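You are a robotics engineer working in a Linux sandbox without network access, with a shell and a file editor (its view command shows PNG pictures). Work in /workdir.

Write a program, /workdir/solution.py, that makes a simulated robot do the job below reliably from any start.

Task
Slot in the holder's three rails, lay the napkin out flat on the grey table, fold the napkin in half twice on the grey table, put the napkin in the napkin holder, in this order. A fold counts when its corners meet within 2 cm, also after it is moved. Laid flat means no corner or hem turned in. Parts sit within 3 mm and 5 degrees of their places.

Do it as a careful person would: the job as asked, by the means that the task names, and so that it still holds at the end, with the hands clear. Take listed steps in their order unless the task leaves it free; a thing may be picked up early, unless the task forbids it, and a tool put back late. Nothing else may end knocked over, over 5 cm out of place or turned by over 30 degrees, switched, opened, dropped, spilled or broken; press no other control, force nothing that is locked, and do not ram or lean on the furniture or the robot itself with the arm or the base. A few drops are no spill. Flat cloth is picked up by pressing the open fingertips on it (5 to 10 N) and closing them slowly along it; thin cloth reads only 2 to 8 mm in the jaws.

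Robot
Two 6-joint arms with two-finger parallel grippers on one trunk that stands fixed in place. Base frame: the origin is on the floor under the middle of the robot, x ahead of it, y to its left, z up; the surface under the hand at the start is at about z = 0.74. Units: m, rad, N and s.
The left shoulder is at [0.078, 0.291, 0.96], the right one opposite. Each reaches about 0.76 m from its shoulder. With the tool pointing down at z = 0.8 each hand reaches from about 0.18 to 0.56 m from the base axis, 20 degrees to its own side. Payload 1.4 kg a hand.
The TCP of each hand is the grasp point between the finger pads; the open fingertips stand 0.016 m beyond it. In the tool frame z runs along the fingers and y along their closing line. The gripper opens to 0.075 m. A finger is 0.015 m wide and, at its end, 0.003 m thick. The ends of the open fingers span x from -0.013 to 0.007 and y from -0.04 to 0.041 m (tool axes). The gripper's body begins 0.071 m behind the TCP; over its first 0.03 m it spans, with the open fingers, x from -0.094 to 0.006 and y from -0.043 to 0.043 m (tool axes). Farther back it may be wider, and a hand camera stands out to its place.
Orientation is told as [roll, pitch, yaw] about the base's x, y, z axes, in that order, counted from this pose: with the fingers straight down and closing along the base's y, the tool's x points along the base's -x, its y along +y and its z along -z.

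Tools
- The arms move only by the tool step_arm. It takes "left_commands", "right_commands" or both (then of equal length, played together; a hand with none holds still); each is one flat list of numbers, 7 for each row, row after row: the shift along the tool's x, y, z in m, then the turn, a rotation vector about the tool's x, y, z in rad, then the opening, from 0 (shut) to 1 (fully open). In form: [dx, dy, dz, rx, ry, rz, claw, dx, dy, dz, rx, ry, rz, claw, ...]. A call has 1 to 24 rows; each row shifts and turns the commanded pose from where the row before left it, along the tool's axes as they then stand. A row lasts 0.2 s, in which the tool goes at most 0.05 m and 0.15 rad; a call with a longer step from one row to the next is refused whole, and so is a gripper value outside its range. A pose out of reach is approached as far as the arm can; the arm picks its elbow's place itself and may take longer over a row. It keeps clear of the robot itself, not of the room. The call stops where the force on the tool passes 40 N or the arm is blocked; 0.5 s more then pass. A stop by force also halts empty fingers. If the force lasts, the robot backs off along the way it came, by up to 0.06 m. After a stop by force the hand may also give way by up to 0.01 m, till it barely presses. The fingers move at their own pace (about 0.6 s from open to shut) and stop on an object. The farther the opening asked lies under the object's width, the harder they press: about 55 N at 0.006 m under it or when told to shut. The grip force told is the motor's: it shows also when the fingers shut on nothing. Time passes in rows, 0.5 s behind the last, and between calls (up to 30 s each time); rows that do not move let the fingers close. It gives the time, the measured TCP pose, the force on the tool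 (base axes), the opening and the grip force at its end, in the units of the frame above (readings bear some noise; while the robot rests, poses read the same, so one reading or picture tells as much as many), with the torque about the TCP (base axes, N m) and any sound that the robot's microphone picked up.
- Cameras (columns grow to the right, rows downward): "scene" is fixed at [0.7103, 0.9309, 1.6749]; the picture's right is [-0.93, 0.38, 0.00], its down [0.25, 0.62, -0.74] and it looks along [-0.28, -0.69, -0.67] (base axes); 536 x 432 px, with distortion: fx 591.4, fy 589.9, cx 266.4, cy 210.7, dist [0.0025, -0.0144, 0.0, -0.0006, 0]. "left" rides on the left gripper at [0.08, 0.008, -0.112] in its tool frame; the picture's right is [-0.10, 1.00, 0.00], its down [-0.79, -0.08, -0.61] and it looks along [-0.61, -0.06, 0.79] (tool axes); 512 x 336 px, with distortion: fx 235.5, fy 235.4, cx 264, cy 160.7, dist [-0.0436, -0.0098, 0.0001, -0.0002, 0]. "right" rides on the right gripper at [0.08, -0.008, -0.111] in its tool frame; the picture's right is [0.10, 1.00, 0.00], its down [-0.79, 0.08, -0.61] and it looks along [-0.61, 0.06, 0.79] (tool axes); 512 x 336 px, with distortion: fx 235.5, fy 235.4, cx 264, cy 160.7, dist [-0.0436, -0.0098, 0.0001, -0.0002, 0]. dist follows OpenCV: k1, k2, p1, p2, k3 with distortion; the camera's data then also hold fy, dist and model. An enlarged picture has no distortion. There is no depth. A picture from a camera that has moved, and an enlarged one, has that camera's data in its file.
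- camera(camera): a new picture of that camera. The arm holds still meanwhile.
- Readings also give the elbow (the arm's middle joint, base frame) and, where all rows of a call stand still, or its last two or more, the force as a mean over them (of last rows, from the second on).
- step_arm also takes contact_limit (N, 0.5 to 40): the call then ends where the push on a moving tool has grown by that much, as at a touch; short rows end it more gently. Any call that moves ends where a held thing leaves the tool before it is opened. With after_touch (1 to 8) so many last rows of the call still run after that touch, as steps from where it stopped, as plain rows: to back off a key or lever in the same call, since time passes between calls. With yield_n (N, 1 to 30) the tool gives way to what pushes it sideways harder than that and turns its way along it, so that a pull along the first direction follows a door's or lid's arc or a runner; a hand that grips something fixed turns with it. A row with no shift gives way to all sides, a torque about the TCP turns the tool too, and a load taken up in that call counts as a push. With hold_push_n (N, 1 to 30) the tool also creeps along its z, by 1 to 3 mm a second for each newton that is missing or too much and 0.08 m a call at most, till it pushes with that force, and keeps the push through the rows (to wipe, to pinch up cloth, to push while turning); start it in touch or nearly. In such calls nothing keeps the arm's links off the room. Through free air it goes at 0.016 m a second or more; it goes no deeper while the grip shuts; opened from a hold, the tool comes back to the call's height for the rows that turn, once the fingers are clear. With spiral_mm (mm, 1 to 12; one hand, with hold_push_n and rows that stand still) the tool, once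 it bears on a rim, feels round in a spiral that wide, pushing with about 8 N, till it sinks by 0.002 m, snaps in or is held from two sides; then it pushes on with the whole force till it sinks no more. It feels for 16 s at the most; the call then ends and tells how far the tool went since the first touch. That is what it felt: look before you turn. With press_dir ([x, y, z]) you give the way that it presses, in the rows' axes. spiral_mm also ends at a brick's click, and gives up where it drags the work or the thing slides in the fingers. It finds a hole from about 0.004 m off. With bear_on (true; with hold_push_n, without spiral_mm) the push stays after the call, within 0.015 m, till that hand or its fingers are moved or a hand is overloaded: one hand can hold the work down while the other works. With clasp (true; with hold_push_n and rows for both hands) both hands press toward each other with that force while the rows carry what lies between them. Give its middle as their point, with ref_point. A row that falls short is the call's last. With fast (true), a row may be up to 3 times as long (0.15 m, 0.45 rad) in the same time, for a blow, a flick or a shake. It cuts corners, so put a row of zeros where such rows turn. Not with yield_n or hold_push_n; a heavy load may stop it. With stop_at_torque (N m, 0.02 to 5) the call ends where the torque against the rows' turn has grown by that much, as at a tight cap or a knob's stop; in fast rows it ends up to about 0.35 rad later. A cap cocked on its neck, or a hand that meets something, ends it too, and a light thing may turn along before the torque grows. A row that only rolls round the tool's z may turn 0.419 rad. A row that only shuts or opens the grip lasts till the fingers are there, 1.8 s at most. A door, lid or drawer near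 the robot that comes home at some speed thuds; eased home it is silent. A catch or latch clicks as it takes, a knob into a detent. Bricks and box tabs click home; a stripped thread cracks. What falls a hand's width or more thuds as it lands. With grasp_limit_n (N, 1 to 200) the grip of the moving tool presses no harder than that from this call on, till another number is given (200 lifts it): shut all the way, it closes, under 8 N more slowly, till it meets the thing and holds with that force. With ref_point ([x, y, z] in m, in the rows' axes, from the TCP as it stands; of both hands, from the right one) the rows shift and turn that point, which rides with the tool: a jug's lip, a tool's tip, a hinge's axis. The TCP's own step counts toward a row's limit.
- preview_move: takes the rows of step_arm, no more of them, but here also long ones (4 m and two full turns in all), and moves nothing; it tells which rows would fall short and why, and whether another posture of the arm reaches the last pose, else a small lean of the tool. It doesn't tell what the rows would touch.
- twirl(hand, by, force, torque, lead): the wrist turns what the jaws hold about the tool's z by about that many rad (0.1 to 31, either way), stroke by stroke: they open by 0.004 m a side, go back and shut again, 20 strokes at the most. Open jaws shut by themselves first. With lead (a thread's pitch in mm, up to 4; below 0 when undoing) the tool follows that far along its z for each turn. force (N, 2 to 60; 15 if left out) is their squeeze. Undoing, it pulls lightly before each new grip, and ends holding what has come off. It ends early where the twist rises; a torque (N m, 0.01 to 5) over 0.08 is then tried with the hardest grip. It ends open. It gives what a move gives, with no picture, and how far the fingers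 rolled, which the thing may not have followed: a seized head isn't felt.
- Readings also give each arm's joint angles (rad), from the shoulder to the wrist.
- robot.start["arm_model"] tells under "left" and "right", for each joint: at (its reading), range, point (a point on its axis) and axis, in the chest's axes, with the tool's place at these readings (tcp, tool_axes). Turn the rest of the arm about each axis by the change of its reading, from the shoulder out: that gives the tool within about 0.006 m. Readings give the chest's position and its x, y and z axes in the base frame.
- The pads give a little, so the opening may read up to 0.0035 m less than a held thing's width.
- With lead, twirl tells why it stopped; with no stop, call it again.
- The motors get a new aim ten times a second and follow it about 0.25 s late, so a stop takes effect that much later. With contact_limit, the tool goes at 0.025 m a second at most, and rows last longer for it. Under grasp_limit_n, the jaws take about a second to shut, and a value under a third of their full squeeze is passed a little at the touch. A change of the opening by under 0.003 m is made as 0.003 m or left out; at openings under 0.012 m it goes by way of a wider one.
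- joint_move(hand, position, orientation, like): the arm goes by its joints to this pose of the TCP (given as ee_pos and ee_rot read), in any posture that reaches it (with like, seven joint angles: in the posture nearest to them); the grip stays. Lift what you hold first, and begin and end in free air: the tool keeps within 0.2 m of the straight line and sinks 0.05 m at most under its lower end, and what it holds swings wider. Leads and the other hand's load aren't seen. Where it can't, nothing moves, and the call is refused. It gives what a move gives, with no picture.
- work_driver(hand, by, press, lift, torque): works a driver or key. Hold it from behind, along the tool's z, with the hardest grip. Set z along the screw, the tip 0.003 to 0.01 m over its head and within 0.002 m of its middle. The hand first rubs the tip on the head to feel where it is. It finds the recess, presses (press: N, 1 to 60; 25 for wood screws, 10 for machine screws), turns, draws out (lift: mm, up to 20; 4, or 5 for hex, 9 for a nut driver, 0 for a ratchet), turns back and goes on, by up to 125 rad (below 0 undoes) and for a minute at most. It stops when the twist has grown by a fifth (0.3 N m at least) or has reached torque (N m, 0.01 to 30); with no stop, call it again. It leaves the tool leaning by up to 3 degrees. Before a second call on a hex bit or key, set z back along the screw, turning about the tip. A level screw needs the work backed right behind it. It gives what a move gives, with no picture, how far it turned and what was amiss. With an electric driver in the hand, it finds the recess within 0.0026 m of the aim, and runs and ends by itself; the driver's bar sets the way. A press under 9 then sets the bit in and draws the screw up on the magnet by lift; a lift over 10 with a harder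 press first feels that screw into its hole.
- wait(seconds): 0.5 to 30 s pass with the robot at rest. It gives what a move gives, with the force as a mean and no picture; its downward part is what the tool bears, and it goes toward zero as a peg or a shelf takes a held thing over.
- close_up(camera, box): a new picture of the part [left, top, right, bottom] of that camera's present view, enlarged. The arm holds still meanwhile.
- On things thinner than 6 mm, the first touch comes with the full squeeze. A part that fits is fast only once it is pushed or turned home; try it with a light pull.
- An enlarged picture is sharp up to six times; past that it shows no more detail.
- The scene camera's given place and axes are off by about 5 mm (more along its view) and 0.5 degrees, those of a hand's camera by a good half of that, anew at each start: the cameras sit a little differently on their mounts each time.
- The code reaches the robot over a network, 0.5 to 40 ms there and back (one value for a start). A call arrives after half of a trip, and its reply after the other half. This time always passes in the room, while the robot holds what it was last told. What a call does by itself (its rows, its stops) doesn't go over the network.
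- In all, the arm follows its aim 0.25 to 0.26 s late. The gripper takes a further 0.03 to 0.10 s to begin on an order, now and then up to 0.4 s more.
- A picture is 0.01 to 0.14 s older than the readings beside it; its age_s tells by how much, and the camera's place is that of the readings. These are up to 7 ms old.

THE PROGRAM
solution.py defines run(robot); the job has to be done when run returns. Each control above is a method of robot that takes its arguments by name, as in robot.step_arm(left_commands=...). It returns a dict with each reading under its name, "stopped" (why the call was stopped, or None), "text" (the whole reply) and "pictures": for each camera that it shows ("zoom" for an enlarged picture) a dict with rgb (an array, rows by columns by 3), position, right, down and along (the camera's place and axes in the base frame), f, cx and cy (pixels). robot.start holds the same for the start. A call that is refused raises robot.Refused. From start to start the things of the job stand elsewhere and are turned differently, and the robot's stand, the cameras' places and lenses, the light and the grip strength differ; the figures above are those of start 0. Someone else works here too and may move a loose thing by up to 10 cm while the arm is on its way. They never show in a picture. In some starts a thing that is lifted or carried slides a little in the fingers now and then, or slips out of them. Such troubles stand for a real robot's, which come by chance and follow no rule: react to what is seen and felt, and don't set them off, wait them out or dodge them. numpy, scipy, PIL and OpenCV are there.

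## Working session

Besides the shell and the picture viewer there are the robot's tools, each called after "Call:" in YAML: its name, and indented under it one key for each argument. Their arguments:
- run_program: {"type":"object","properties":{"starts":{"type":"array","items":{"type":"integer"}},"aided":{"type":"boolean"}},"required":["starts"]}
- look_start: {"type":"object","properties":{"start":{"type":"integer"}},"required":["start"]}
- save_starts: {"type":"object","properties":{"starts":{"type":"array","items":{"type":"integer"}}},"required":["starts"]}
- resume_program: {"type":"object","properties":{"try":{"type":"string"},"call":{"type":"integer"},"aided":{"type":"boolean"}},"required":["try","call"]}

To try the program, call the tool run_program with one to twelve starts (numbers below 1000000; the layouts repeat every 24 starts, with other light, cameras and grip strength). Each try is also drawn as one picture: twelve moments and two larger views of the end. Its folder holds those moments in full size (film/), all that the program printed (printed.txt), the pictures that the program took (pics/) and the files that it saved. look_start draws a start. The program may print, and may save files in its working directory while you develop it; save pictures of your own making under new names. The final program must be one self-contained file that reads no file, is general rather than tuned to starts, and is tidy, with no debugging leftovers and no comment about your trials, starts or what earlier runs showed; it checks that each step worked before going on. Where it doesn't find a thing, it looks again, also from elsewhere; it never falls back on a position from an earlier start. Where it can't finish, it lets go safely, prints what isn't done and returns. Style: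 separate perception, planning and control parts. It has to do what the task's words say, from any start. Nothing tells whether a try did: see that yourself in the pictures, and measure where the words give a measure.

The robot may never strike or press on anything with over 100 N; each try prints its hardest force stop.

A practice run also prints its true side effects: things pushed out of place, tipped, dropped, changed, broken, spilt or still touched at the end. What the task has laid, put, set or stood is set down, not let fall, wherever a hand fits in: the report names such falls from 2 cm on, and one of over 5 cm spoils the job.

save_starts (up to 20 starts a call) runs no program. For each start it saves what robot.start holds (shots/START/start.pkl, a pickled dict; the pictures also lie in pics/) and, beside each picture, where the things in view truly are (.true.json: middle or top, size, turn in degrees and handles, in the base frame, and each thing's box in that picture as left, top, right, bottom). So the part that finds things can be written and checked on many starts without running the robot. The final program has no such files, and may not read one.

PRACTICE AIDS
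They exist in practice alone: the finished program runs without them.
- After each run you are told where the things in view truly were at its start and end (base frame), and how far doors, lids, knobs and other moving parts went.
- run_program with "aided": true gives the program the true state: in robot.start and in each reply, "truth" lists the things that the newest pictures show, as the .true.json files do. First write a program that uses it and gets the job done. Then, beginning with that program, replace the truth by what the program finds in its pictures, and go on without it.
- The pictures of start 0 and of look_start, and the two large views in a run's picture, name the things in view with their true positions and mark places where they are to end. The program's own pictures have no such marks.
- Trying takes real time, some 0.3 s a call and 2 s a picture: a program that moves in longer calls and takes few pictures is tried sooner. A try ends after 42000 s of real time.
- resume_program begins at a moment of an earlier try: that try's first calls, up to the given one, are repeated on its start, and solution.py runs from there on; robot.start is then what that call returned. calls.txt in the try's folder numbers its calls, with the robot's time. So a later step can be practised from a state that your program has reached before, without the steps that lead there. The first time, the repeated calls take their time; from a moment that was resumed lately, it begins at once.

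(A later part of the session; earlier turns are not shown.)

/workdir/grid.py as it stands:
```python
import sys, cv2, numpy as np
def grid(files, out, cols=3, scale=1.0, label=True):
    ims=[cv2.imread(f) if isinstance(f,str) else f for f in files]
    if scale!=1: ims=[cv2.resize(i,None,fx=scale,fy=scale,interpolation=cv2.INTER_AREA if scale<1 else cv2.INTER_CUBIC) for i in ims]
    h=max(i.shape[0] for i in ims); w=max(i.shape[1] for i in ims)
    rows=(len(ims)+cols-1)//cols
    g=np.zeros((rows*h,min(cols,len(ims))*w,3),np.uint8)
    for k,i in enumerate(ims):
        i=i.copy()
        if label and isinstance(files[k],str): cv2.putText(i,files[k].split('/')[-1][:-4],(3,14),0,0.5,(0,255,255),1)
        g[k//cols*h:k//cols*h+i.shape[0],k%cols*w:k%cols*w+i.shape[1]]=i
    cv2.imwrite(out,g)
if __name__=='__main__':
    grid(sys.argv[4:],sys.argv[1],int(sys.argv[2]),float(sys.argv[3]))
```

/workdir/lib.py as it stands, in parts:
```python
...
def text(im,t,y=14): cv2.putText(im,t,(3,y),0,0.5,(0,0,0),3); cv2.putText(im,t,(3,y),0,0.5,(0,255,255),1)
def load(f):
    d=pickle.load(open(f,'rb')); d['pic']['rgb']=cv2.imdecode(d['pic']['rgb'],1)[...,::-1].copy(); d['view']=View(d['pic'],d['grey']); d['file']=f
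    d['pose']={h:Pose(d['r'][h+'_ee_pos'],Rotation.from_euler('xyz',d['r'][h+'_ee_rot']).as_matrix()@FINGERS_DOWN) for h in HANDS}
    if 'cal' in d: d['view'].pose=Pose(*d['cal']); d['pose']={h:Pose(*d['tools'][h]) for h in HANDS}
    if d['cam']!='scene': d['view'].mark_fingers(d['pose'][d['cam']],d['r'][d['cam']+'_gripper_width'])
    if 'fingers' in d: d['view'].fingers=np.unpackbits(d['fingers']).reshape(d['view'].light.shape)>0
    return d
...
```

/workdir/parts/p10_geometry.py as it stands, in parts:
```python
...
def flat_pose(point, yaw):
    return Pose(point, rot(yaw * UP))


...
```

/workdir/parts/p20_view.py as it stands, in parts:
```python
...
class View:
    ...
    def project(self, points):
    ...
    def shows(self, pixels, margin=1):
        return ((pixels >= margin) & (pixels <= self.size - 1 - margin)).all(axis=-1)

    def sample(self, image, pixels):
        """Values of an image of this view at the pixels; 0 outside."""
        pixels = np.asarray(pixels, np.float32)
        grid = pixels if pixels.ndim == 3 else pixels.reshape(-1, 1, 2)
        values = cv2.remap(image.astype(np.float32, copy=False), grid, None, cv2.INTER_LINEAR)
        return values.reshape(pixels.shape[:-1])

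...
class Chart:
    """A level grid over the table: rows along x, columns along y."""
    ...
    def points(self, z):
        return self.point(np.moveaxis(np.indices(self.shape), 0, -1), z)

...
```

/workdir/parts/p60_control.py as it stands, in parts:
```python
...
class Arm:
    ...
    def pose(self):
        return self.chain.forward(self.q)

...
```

View /workdir/view/a.png

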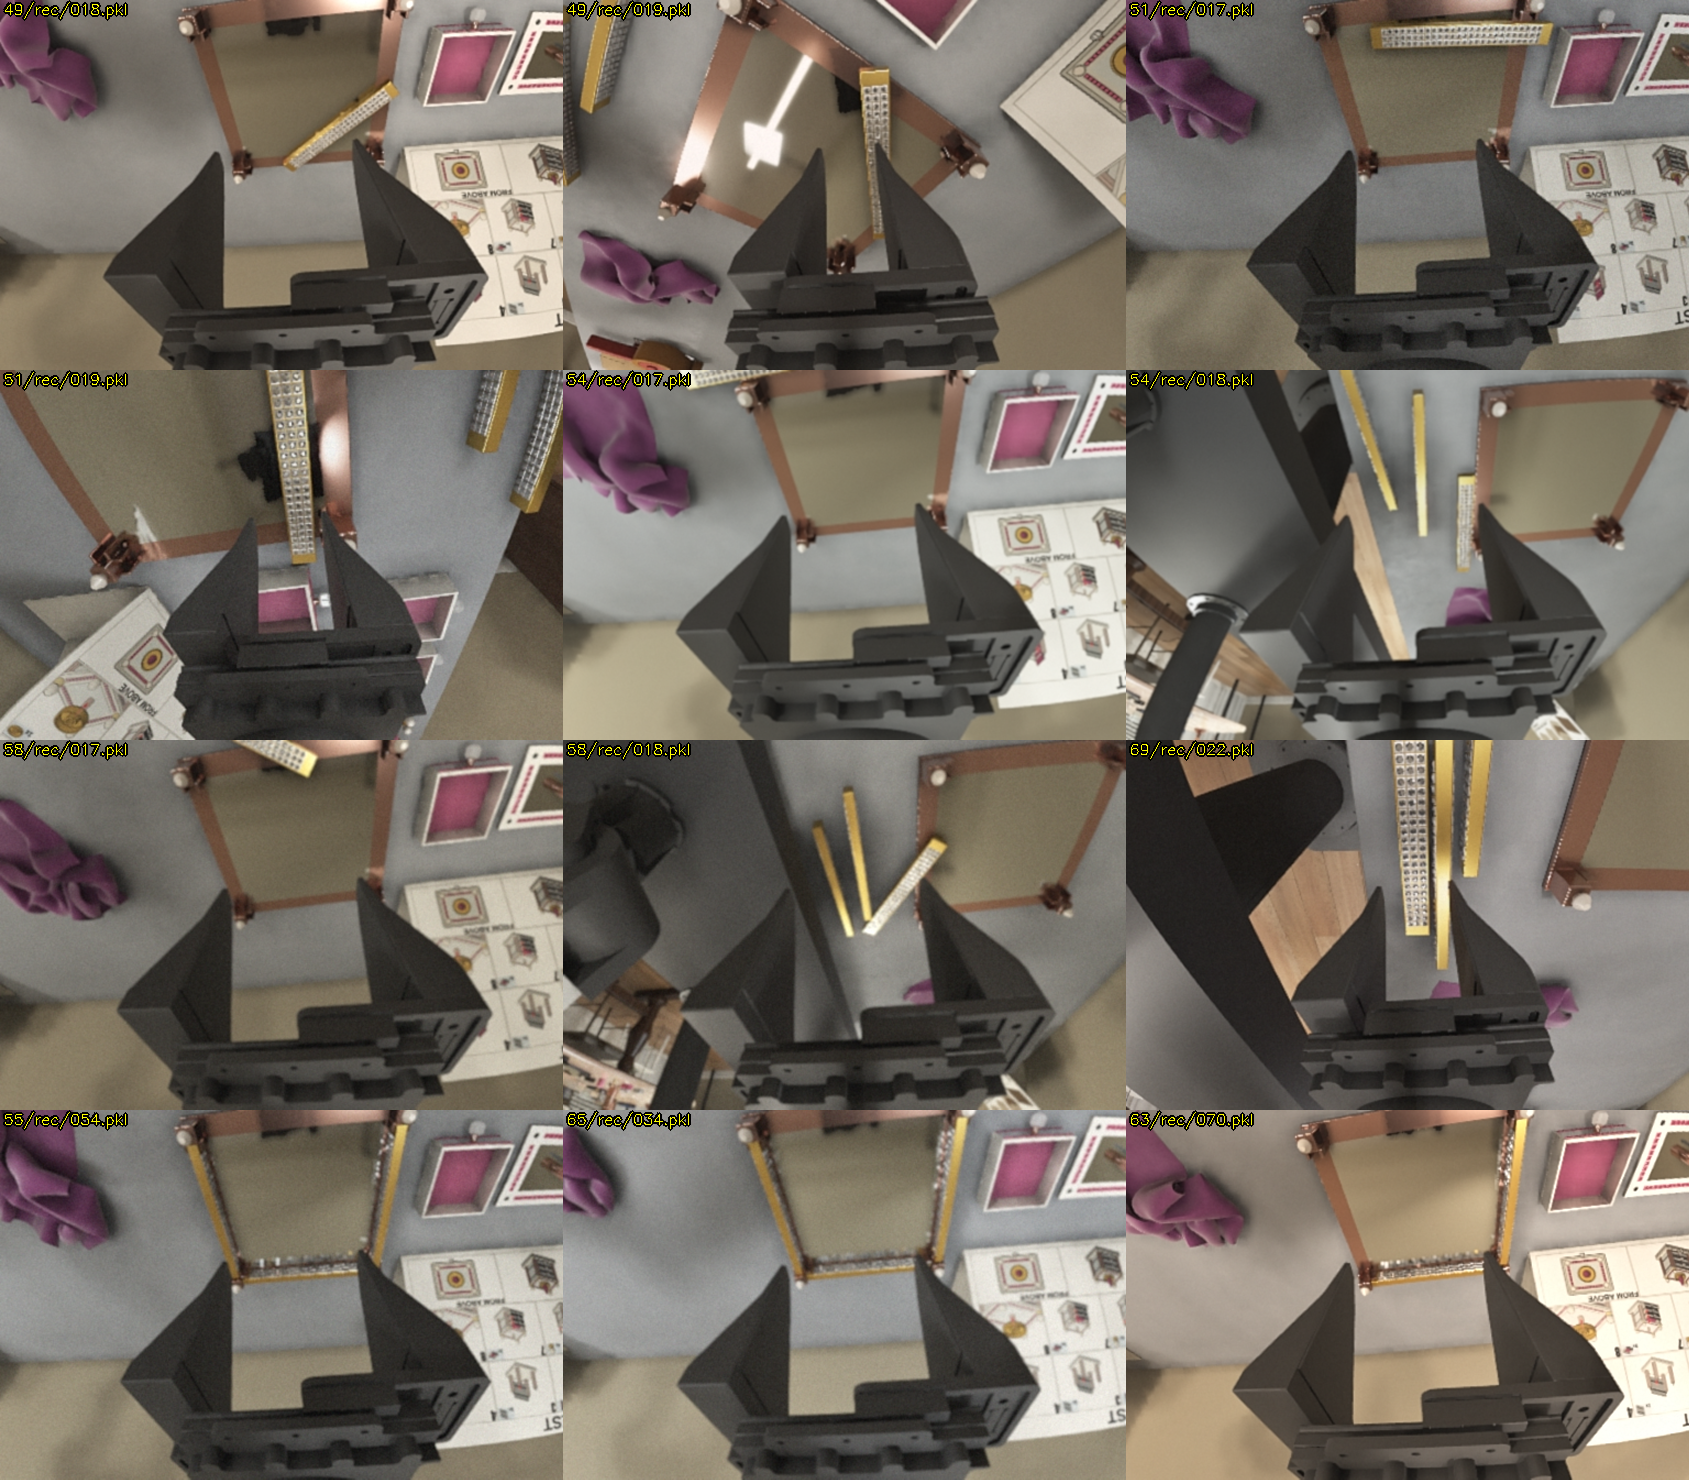

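```bash
cd /workdir && cat > t10.py <<'E'
from lib import *
# collect pictures with a lying rail in view (truth)
out=[]
for f in sorted(glob.glob('runs/02[234]_*/rec/*.pkl')):
    d=pickle.load(open(f,'rb'))
    if d['cam']!='left' or d['tag'] not in ('inspect','rails','aim','end','held'): continue
    T=[x for x in d['truth'] or [] if 'rail' in x['name'] and x['tilt']>60]
    key=(f[5:16],d['tag'],tuple(np.round(d['cal'][0]/.03).astype(int)),len(T))
    if key in [o[0] for o in out]: continue
    out.append((key,f,[(x['centre'],x['yaw']) for x in T]))
pickle.dump(out,open('lying.pkl','wb')); print(len(out),sum(len(o[2])>0 for o in out))
E
python3 t10.py; cat > t11.py <<'E'
from lib import *
ims=[]
for key,f,T in pickle.load(open('lying.pkl','rb')):
    for c,yaw in T:
        v=load(f)['view']; r=flat_pose(np.array(c)+[0,0,.006],np.radians(yaw)); P=r@Chart((-.03,-.13),(.03,.13),.001).points(0)[...,[1,0,2]]; px=v.project(P)
        ok=v.shows(px)&(v.sample(v.fingers,px)==0)
        if ok[30,26:-26].mean()<.6 or ((P[30,130]-v.pose.p)@v.pose.R[:,2])<0: continue
        rgb=np.dstack([v.sample(v.rgb[...,k],px) for k in (2,1,0)]); g=lambda a,s:np.dstack([np.clip(v.sample(a,px)*s,0,255)]*3)
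        im=(np.vstack([rgb,g(v.gold,400),g(v.glitter,3000)])*np.tile(ok,(3,1))[...,None]).astype(np.uint8); text(im,f[5:8]+f[14:16]+' '+f[-7:-4]); ims.append(im)
grid(ims,'view/a.png',6); print(len(ims))
E
python3 t11.py
```

```text
220 68
28
```

View /workdir/view/a.png

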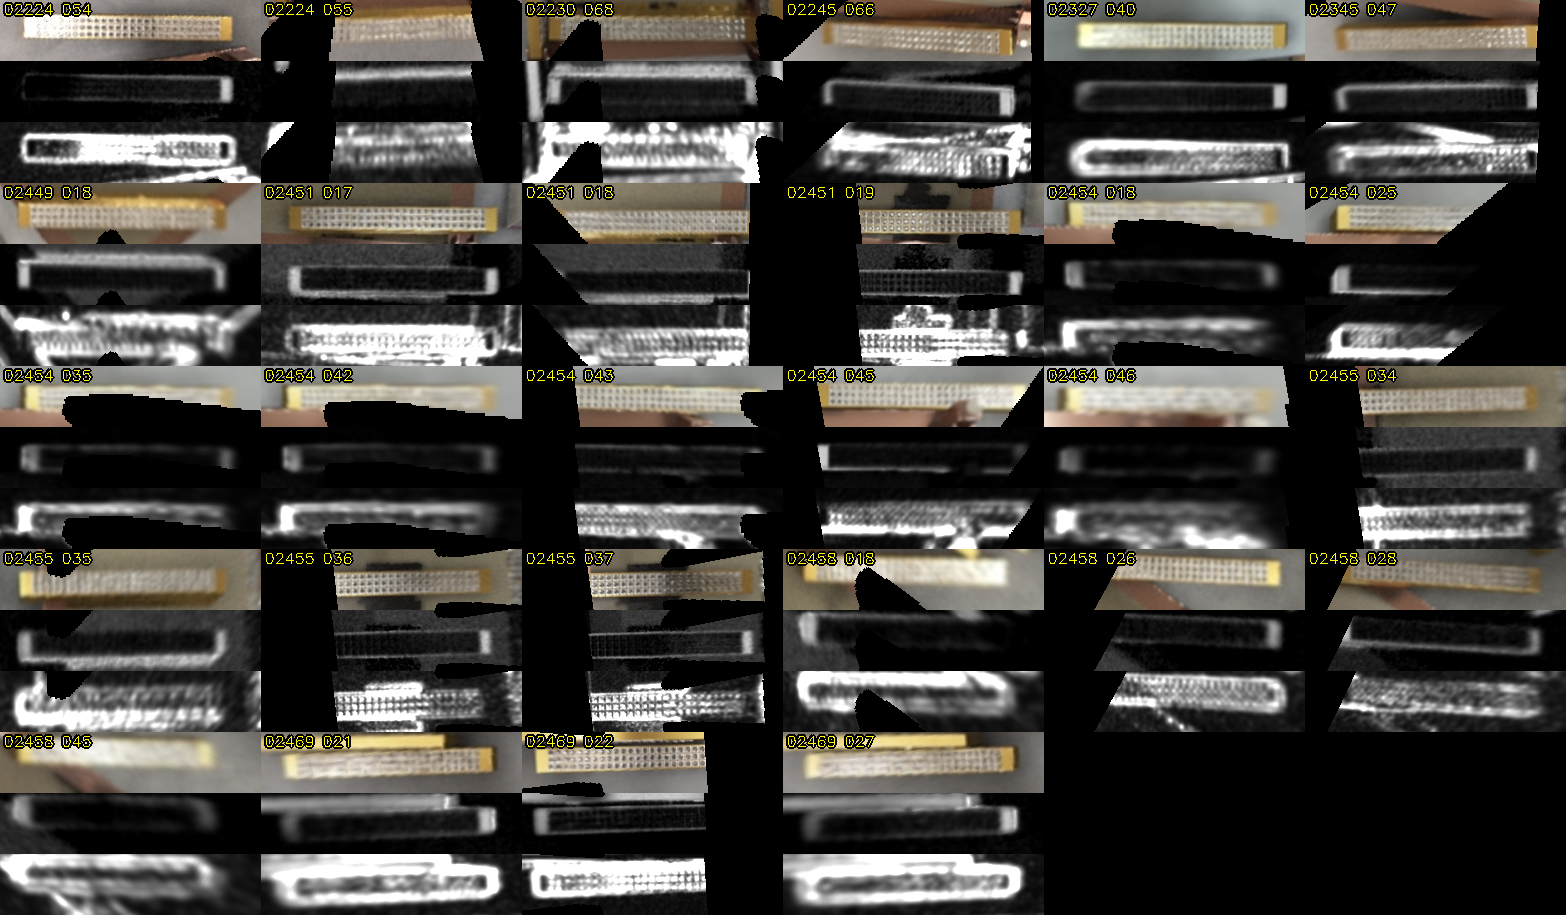

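```bash
cd /workdir && ls && wc -l parts/*
```

```text
an1.py
an10.py
an11.py
an12.py
an13.py
an14.py
an2.py
an3.py
an4.py
an5.py
an6.py
an7.py
an8.py
an9.py
build.py
coll.pkl
crop.py
ed.py
err.pkl
err2.pkl
exp.py
expc.py
grid.py
lib.py
lying.pkl
parts
pics
pin.py
plan.py
rt.py
runs
sheet.py
shots
solution.py
st.py
start0
t1.py
t10.py
t11.py
t2.py
t3.py
t4.py
t5.py
t6.py
t7.py
t8.py
t9.py
view
    18 parts/base0.py
    93 parts/dev.py
    33 parts/p00_head.py
    52 parts/p05_dev.py
    91 parts/p10_geometry.py
   180 parts/p20_view.py
   100 parts/p22_holder.py
    93 parts/p24_calibration.py
   110 parts/p26_rails.py
   105 parts/p30_napkin.py
    66 parts/p32_sheet.py
   102 parts/p40_kin.py
    84 parts/p42_poses.py
   106 parts/p44_grips.py
    73 parts/p46_slots.py
   237 parts/p60_control.py
   116 parts/p70_job.py
    91 parts/p72_cloth.py
    80 parts/p74_spread.py
   192 parts/p76_rails.py
  2022 total
```

```bash
cd /workdir && cat parts/p00* parts/p05* parts/p10* parts/p20*
```

```text
"""Builds the napkin holder, spreads the napkin, folds it twice and puts it in the holder."""

import copy

import cv2
import numpy as np
from scipy import ndimage
from scipy.spatial.transform import Rotation

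HANDS = ("left", "right")
TABLE_Z = 0.74
NEAREST_X = 0.21
STAND_FRONT, STAND_Z, STAND_HALF = 0.16, 0.82, 0.03

# The holder, measured from the middle of its underside.
BASE_HALF, BASE_TOP = 0.127, 0.008
MIRROR_HALF = 0.104
POST_AT, POST_HALF, POST_TOP = 0.115, 0.010, 0.038
CHEEK_TOP = 0.0275
PEARL_Z, PEARL_RADIUS = 0.0445, 0.007
PEARLS = np.array([[x, y, PEARL_Z] for x in (-POST_AT, POST_AT) for y in (-POST_AT, POST_AT)])

RAIL_LENGTH, RAIL_WIDTH, RAIL_HEIGHT = 0.208, 0.012, 0.024
RAIL_HALF = np.array([RAIL_LENGTH, RAIL_WIDTH, RAIL_HEIGHT]) / 2
LYING_HALF = RAIL_HALF[[0, 2, 1]]
DEBUG = {}  #DEV

JAW_TRAVEL = 0.075
FINGERTIP = np.array([-0.003, 0.0, 0.016])
FINGER_SHAPE = ((0.005, 0, 0.016), (0.005, 0.003, 0.016), (-0.010, 0, 0.016), (0.015, 0.016, -0.05),
                (0.017, 0.019, -0.069), (-0.05, 0, -0.069), (0.0, 0.019, -0.075))

NAPKIN_SIDE = 0.33
import sys, os, time, pickle  #DEV
np.set_printoptions(precision=4, suppress=True, linewidth=190)  #DEV
DEV = dict(pics=[], t0=time.time(), file=None, truth=None, tag='')  #DEV
def log(*a):  #DEV
    if DEV['file'] is None: DEV['file'] = open('log.txt', 'a', buffering=1) if '/runs/' in os.getcwd() else sys.stdout  #DEV
    print(*a, file=DEV['file'])  #DEV
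def record(rig, camera, picture, reply, view):  #DEV
    watch()  #DEV
    DEV['truth'] = reply.get('truth', DEV['truth']); n = len(DEV['pics']); DEV['pics'].append(n)  #DEV
    os.makedirs('rec', exist_ok=True)  #DEV
    pic = dict(picture); pic['rgb'] = cv2.imencode('.png', picture['rgb'][..., ::-1])[1]  #DEV
    pickle.dump(dict(pic=pic, cam=camera, tag=DEV['tag'], grey=rig.grey[camera], truth=reply.get('truth'), fingers=np.packbits(view.fingers), cal=(view.pose.p, view.pose.R), tools={h: (a.pose.p, a.pose.R) for h, a in rig.arms.items()}, qs={h: a.q for h, a in rig.arms.items()}, lead={h: a.lead for h, a in rig.arms.items()}, lag={h: a.aim_q - a.q for h, a in rig.arms.items()}, r={k: v for k, v in rig.reply.items() if k not in ('pictures', 'text', 'truth')}), open(f'rec/{n:03d}.pkl', 'wb'))  #DEV
    log(f'  pic {n} {camera} {DEV["tag"]}')  #DEV
def trace(rig, chunks):  #DEV
    watch()  #DEV
    for l in rig.reply['text'].splitlines():  #DEV
        if not l.startswith(('left_', 'right_', 'time_s', 'chest', 'left joints allow', 'right joints allow', 'truth', 'stops so far')): log('    TEXT', l[:300])  #DEV
    for a, c in chunks.items(): log(f"    t={rig.reply['time_s']:.1f} real={time.time()-DEV['t0']:.0f} {a.name[0]} n={len(c)} tip={(a.tip*1000).round(1)} miss={(a.miss*1000).round(1)} rot={np.degrees(rotvec(a.goal.R@a.pose.R.T)).round(1)} lag={((a.aim_q-a.q)*1000).round(0)} F={rig.reply[a.name+'_wrist_force']} w={a.width} gf={a.squeeze} {rig.reply['stopped'] or ''}")  #DEV
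def truth(name): return [t for t in DEV['truth'] if t['name'] == name]  #DEV
def start_number(): return int(os.getcwd().split('start')[-1].split('_')[0])  #DEV
DEV['limit'] = 1500  #DEV
def watch():  #DEV
    if '/runs/' in os.getcwd() and time.time() - DEV['t0'] > DEV['limit']: raise KeyboardInterrupt('watchdog')  #DEV
class Counted:  #DEV
    def __init__(s, robot, n=0): s.r = robot; s.start = robot.start; s.Refused = robot.Refused; DEV['calls'] = n  #DEV
    def __getattr__(s, k):  #DEV
        def f(**kw): DEV['calls'] += 1; return getattr(s.r, k)(**kw)  #DEV
        return f  #DEV
def checkpoint(b, name, **extra):  #DEV
    c = b.calibration; d = dict(start=b.rig.robot.start, calls=DEV['calls'], state=c.state, spread=c.spread, reply={k: v for k, v in b.rig.reply.items() if k != 'pictures'}, slotted=[(p.p, p.R) for p in b.slotted], extra=extra, arms={h: {k: getattr(a, k) for k in ('aim_q', 'goal_q', 'lead', 'push', 'opening', 'motors')} for h, a in b.rig.arms.items()})  #DEV
    pickle.dump(d, open(f'ck_{name}.pkl', 'wb')); log('CHECKPOINT', name, 'call', DEV['calls'])  #DEV
def restore(cls, robot, file):  #DEV
    DEV['t0'] = time.time(); d = pickle.load(open(file, 'rb')); r = Counted(robot, d['calls']); r.start = d['start']; b = cls(r)  #DEV
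    b.calibration = c = Calibration(b.arms, Pose()); c.state, c.spread = d['state'], d['spread']; b.rig.read(d['reply']); b.slotted = [Pose(*p) for p in d['slotted']]  #DEV
    for h, a in b.rig.arms.items():  #DEV
        a.__dict__.update(d['arms'][h]); a.calibrate(c.state[c.part[a]][:6], c.state[c.part[a]][6:])  #DEV
    return b, d['extra']  #DEV
def napkin_truth(tag=''):  #DEV
    for t in (truth('napkin') if DEV['truth'] else [])[:1]:  #DEV
        oc = np.array(t['own_corners']); log('NAPKIN', tag, 'open', t['lies_open'], 'top', t['top_z'], (oc * 1000).round().astype(int).tolist(), 'sides', (np.linalg.norm(oc - np.roll(oc, 1, 0), axis=1) * 1000).round())  #DEV
def rail_truth(rail, holder):  #DEV
    if not DEV['truth']: return  #DEV
    H = [t for t in truth('napkin holder') if 'centre' in t]; R = truth('rhinestone rail')  #DEV
    if not H or not R: return log('    truth: none')  #DEV
    H = flat_pose(at_height(H[0]['centre'], TABLE_Z), np.radians(H[0]['yaw'] + 90)); mine = holder.inverse() @ rail  #DEV
    t = min(R, key=lambda t: norm(H.inverse() @ t['centre'] - mine.p))  #DEV
    log('    truth: rail', ((H.inverse() @ t['centre']) * 1000).round(), 'yaw', t['yaw'], 'tilt', t['tilt'], t['foot_top_z'], 'believed', (mine.p * 1000).round(1), round(np.degrees(mine.yaw), 1), 'holder', H.p[:2], round(np.degrees(H.yaw)))  #DEV
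def rails_truth():  #DEV
    H = [t for t in truth('napkin holder') if 'centre' in t] if DEV['truth'] else []  #DEV
    if not H: return None  #DEV
    H = flat_pose(at_height(H[0]['centre'], TABLE_Z), np.radians(H[0]['yaw'] + 90))  #DEV
    return [((H.inverse() @ t['centre']) * 1000).round().astype(int).tolist() + [t['tilt']] for t in truth('rhinestone rail')]  #DEV


# =============================================================================
# Geometry
# =============================================================================

UP = np.array([0.0, 0.0, 1.0])
FINGERS_DOWN = np.diag([-1.0, 1.0, -1.0])


def unit(v):
    v = np.asarray(v, float)
    return v / max(np.linalg.norm(v), 1e-12)


def norm(v):
    return float(np.linalg.norm(v))


def rot(vector):
    return cv2.Rodrigues(np.asarray(vector, float).reshape(3, 1))[0]


def rotvec(matrix):
    sine = np.array([matrix[2, 1] - matrix[1, 2], matrix[0, 2] - matrix[2, 0], matrix[1, 0] - matrix[0, 1]]) / 2
    angle = np.arctan2(norm(sine), (np.trace(matrix) - 1) / 2)
    return unit(sine) * angle if angle < 3 else Rotation.from_matrix(matrix).as_rotvec()


def heading(v):
    return float(np.arctan2(v[1], v[0]))


def direction(angle):
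    return np.array([np.cos(angle), np.sin(angle), 0.0])


def wrap(angle, period=2 * np.pi):
    return (angle + period / 2) % period - period / 2


def at_height(point, z):
    return np.array([point[0], point[1], z], float)


class Pose:
    """A rigid frame: origin p and axes R (columns)."""

    def __init__(self, p=(0.0, 0.0, 0.0), R=None):
        self.p = np.array(p, float)
        self.R = np.eye(3) if R is None else np.array(R, float)

    def __matmul__(self, other):
        if isinstance(other, Pose):
            return Pose(self.R @ other.p + self.p, self.R @ other.R)
        return np.asarray(other, float) @ self.R.T + self.p

    def inverse(self):
        return Pose(-self.R.T @ self.p, self.R.T)

    def shifted(self, shift):
        return Pose(self.p + shift, self.R)

    def turned(self, vector, pivot=None):
        pivot = self.p if pivot is None else pivot
        turn = rot(vector)
        return Pose(pivot + turn @ (self.p - pivot), turn @ self.R)

    def toward(self, other, part):
        return Pose(self.p + part * (other.p - self.p), self.R @ rot(part * rotvec(self.R.T @ other.R)))

    def error_to(self, other):
        """The shift and the turn, in base axes, that lead to another frame."""
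        return np.r_[other.p - self.p, rotvec(other.R @ self.R.T)]

    def gap(self, other):
        """Distance and angle to another frame."""
        return norm(other.p - self.p), norm(rotvec(self.R.T @ other.R))

    @property
    def yaw(self):
        return heading(self.R[:, 0])


def flat_pose(point, yaw):
    return Pose(point, rot(yaw * UP))


def tool_axes(yaw, lean=(0.0, 0.0)):
    """Fingers down and turned by yaw, then leaning toward the level vector lean by its length."""
    return rot([lean[1], -lean[0], 0.0]) @ rot(yaw * UP) @ FINGERS_DOWN


# =============================================================================
# Perception: pictures and colours
# =============================================================================

class View:
    """A picture with its camera model. grey is the table's colour in that camera."""

    def __init__(self, picture, grey=None):
        self.rgb = picture["rgb"]
        axes = np.array([picture["right"], picture["down"], picture["along"]], float).T
        self.pose = Pose(picture["position"], Rotation.from_matrix(axes).as_matrix())
        self.focal = np.array([picture["f"], picture.get("fy", picture["f"])], float)
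        self.centre = np.array([picture["cx"], picture["cy"]], float)
        self.dist = np.array(picture.get("dist", np.zeros(5)), float)
        self.size = np.array(self.rgb.shape[1::-1])
        logs = np.log(cv2.GaussianBlur(self.rgb.astype(np.float32), (0, 0), 0.6) + 8)
        red, blue = logs[..., 0] - logs[..., 1], logs[..., 2] - logs[..., 1]
        self.light = logs[..., 1]
        self.grey = self.table_colour(red, blue) if grey is None else grey
        self.red, self.blue = red - np.float32(self.grey[0]), blue - np.float32(self.grey[1])
        self.light = self.light - np.float32(self.grey[2])
        self.fingers = np.zeros(self.light.shape, bool)

    def mark_fingers(self, tool, width):
        """Marks what the gripper that carries the camera hides."""
        parts = [[[0.018, y, z] for y in np.linspace(-0.052, 0.052, 5) for z in (-0.067, -0.1)]]
        parts += [[[x, side * (width / 2 + y), z] for x, y, z in FINGER_SHAPE] for side in (-1, 1)]
        parts = [parts[0], parts[1] + parts[2]] if width < 0.02 else parts
        mask = np.zeros(self.light.shape, np.uint8)
        for part in parts:
            cv2.fillConvexPoly(mask, cv2.convexHull(self.project(tool @ part).astype(np.int32)), 1)
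        margin = 2 * int(0.022 * self.focal[0]) + 1
        self.fingers = cv2.dilate(mask, cv2.getStructuringElement(cv2.MORPH_ELLIPSE, (margin, margin))) > 0

    def mark_balls(self, balls):
        """Marks what balls, rows of x, y, z and radius, may hide."""
        mask = self.fingers.astype(np.uint8)
        for centre, radius in zip(balls[:, :3], balls[:, 3] + 0.018):
            depth = (centre - self.pose.p) @ self.pose.R[:, 2]
            if depth > 0.5 * norm(centre - self.pose.p):
                cv2.circle(mask, tuple(int(v) for v in self.project(centre)), int(self.focal[0] * radius / depth), 1, -1)
        self.fingers = mask > 0

    def table_colour(self, red, blue):
        """The commonest colour where the table in front of the robot must lie."""
        x, y = np.meshgrid(np.linspace(0.28, 0.72, 45), np.linspace(-0.55, 0.55, 110))
        pixels = self.project(np.c_[x.ravel(), y.ravel(), np.full(x.size, TABLE_Z)])
        u, v = np.round(pixels[self.shows(pixels)]).astype(int).T
        colours = np.c_[red[v, u], blue[v, u], self.light[v, u]]
        colours = colours[(np.abs(colours[:, :2]).max(axis=1) < 0.25) & (colours[:, 2] > 4.45)
                          & (self.rgb[v, u].max(axis=1) < 245)]
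        if len(colours) < 20:
            return np.array([0.0, 0.0, 5.0])
        trials = colours[::max(1, len(colours) // 150)]
        near = np.abs(trials[:, None, :2] - colours[None, :, :2]).max(axis=2) < 0.02
        return np.median(colours[near[near.sum(axis=1).argmax()]], axis=0)

    def placed(self, pose):
        """The same picture, taken to be seen from another camera pose."""
        other = copy.copy(self)
        other.pose = pose
        return other

    def project(self, points):
        local = (np.asarray(points, float) - self.pose.p) @ self.pose.R
        x, y = (local[..., i] / np.maximum(local[..., 2], 1e-4) for i in (0, 1))
        k1, k2, p1, p2 = self.dist[:4]
        r2 = np.minimum(x * x + y * y, 2.2)
        scale = 1 + k1 * r2 + k2 * r2 * r2
        bent = np.stack([x * scale + 2 * p1 * x * y + p2 * (r2 + 2 * x * x),
                         y * scale + 2 * p2 * x * y + p1 * (r2 + 2 * y * y)], axis=-1)
        return np.clip(bent * self.focal + self.centre, -1e4, 1e4)

    def rays(self, pixels):
        bent = (np.asarray(pixels, float) - self.centre) / self.focal
        straight = bent
        for _ in range(6):
            r2 = (straight ** 2).sum(axis=-1, keepdims=True)
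            straight = bent / (1 + self.dist[0] * r2 + self.dist[1] * r2 * r2)
        return np.concatenate([straight, np.ones_like(straight[..., :1])], axis=-1) @ self.pose.R.T

    def on_level(self, pixels, z):
        rays = self.rays(pixels)
        return self.pose.p + rays * ((z - self.pose.p[2]) / np.minimum(rays[..., 2:], -1e-3))

    def shows(self, pixels, margin=1):
        return ((pixels >= margin) & (pixels <= self.size - 1 - margin)).all(axis=-1)

    def sample(self, image, pixels):
        """Values of an image of this view at the pixels; 0 outside."""
        pixels = np.asarray(pixels, np.float32)
        grid = pixels if pixels.ndim == 3 else pixels.reshape(-1, 1, 2)
        values = cv2.remap(image.astype(np.float32, copy=False), grid, None, cv2.INTER_LINEAR)
        return values.reshape(pixels.shape[:-1])

    @property
    def purple(self):
        return np.minimum(self.red, self.blue * 1.3)

    @property
    def gold(self):
        return np.maximum(-self.blue - 0.5 * np.maximum(self.red, 0), 0) * (self.red > -0.08)

    @property
    def brass(self):
        """High on a rail's top, whether that shows gold or glares white."""
        return self.gold + self.light

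    @property
    def glitter(self):
        return cv2.GaussianBlur(np.abs(self.light - cv2.GaussianBlur(self.light, (0, 0), 1.6)), (0, 0), 1.2)

    @property
    def copper(self):
        return np.clip(self.red, -0.05, 0.3) * (self.blue < 0.1) * (self.blue > -0.4) * np.minimum(np.exp(self.light + 0.7), 1)


class Chart:
    """A level grid over the table: rows along x, columns along y."""

    def __init__(self, low, high, cell):
        self.low, self.cell = np.array(low[:2], float), cell
        self.shape = tuple(np.ceil((np.array(high[:2]) - self.low) / cell).astype(int) + 1)

    def points(self, z):
        return self.point(np.moveaxis(np.indices(self.shape), 0, -1), z)

    def point(self, index, z):
        xy = self.low + self.cell * np.asarray(index, float)
        return np.concatenate([xy, np.full_like(xy[..., :1], z)], axis=-1)

    def index(self, points):
        return (np.asarray(points, float)[..., :2] - self.low) / self.cell

    def draw(self, view, image, z):
        return view.sample(image, view.project(self.points(z)))


def find_steps(view, image, points, along, toward, reach, least):
    """Looks across model edges for the image's rise in the direction toward.

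    Gives the pixels found, the edges' normals in the picture, and which of them count."""
    pixels = view.project(points)
    tangent = view.project(points + 1e-3 * along) - pixels
    tangent /= np.maximum(np.linalg.norm(tangent, axis=1, keepdims=True), 1e-9)
    normal = tangent[:, ::-1] * [1, -1]
    normal *= np.where(((view.project(points + 1e-3 * toward) - pixels) * normal).sum(axis=1) < 0, -1, 1)[:, None]
    offsets = np.arange(-reach - 3, reach + 3.01, 0.5)
    lines = pixels[:, None] + offsets[None, :, None] * normal[:, None]
    profile = sum(view.sample(image, lines + side * tangent[:, None]) for side in (-1.5, 0, 1.5)) / 3
    rise = ndimage.gaussian_filter1d(profile, 2.0, axis=1, order=1)[:, 5:-5] * 6
    best = (rise * (1 - 0.3 * (offsets[5:-5] / (reach + 1)) ** 2))[:, 1:-1].argmax(axis=1) + 1
    before, peak, after = (rise[np.arange(len(best)), best + i] for i in (-1, 0, 1))
    fine = np.clip(0.5 * (before - after) / np.minimum(before - 2 * peak + after, -1e-6), -1, 1)
    found = pixels + (offsets[5:-5][best] + 0.5 * fine)[:, None] * normal
    return found, normal, view.shows(found, 4) & view.shows(pixels, 4) & (peak > least)


def fit_edges(view, frame, points, found, normal, guess, slack, pivot, scale):
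    """Moves a frame so that its points fall on the edges found.

    slack tells how far it may well be from the guess (shift, then turn about the pivot).
    Gives the frame, the errors in pixels and the fit's covariance for errors of one pixel."""
    def pose_of(v):
        return guess.turned(v[3:], pivot).shifted(v[:3])

    def misfit(v):
        return ((view.project(pose_of(v) @ points) - found) * normal).sum(axis=1)

    turn = rotvec(frame.R @ guess.R.T)
    v = np.r_[frame.p - guess.turned(turn, pivot).p, turn]
    for _ in range(6):
        errors = misfit(v)
        slopes = np.array([(misfit(v + 1e-5 * axis) - errors) / 1e-5 for axis in np.eye(6)]).T
        weights = 1 / (1 + (errors / scale) ** 2) ** 2 / max(scale, 1.0) ** 2
        normal_matrix = slopes.T @ (weights[:, None] * slopes) + np.diag(1 / np.square(slack))
        v = v - np.linalg.solve(normal_matrix, slopes.T @ (weights * errors) + v / np.square(slack))
    return pose_of(v), misfit(v), np.linalg.inv(normal_matrix)
```

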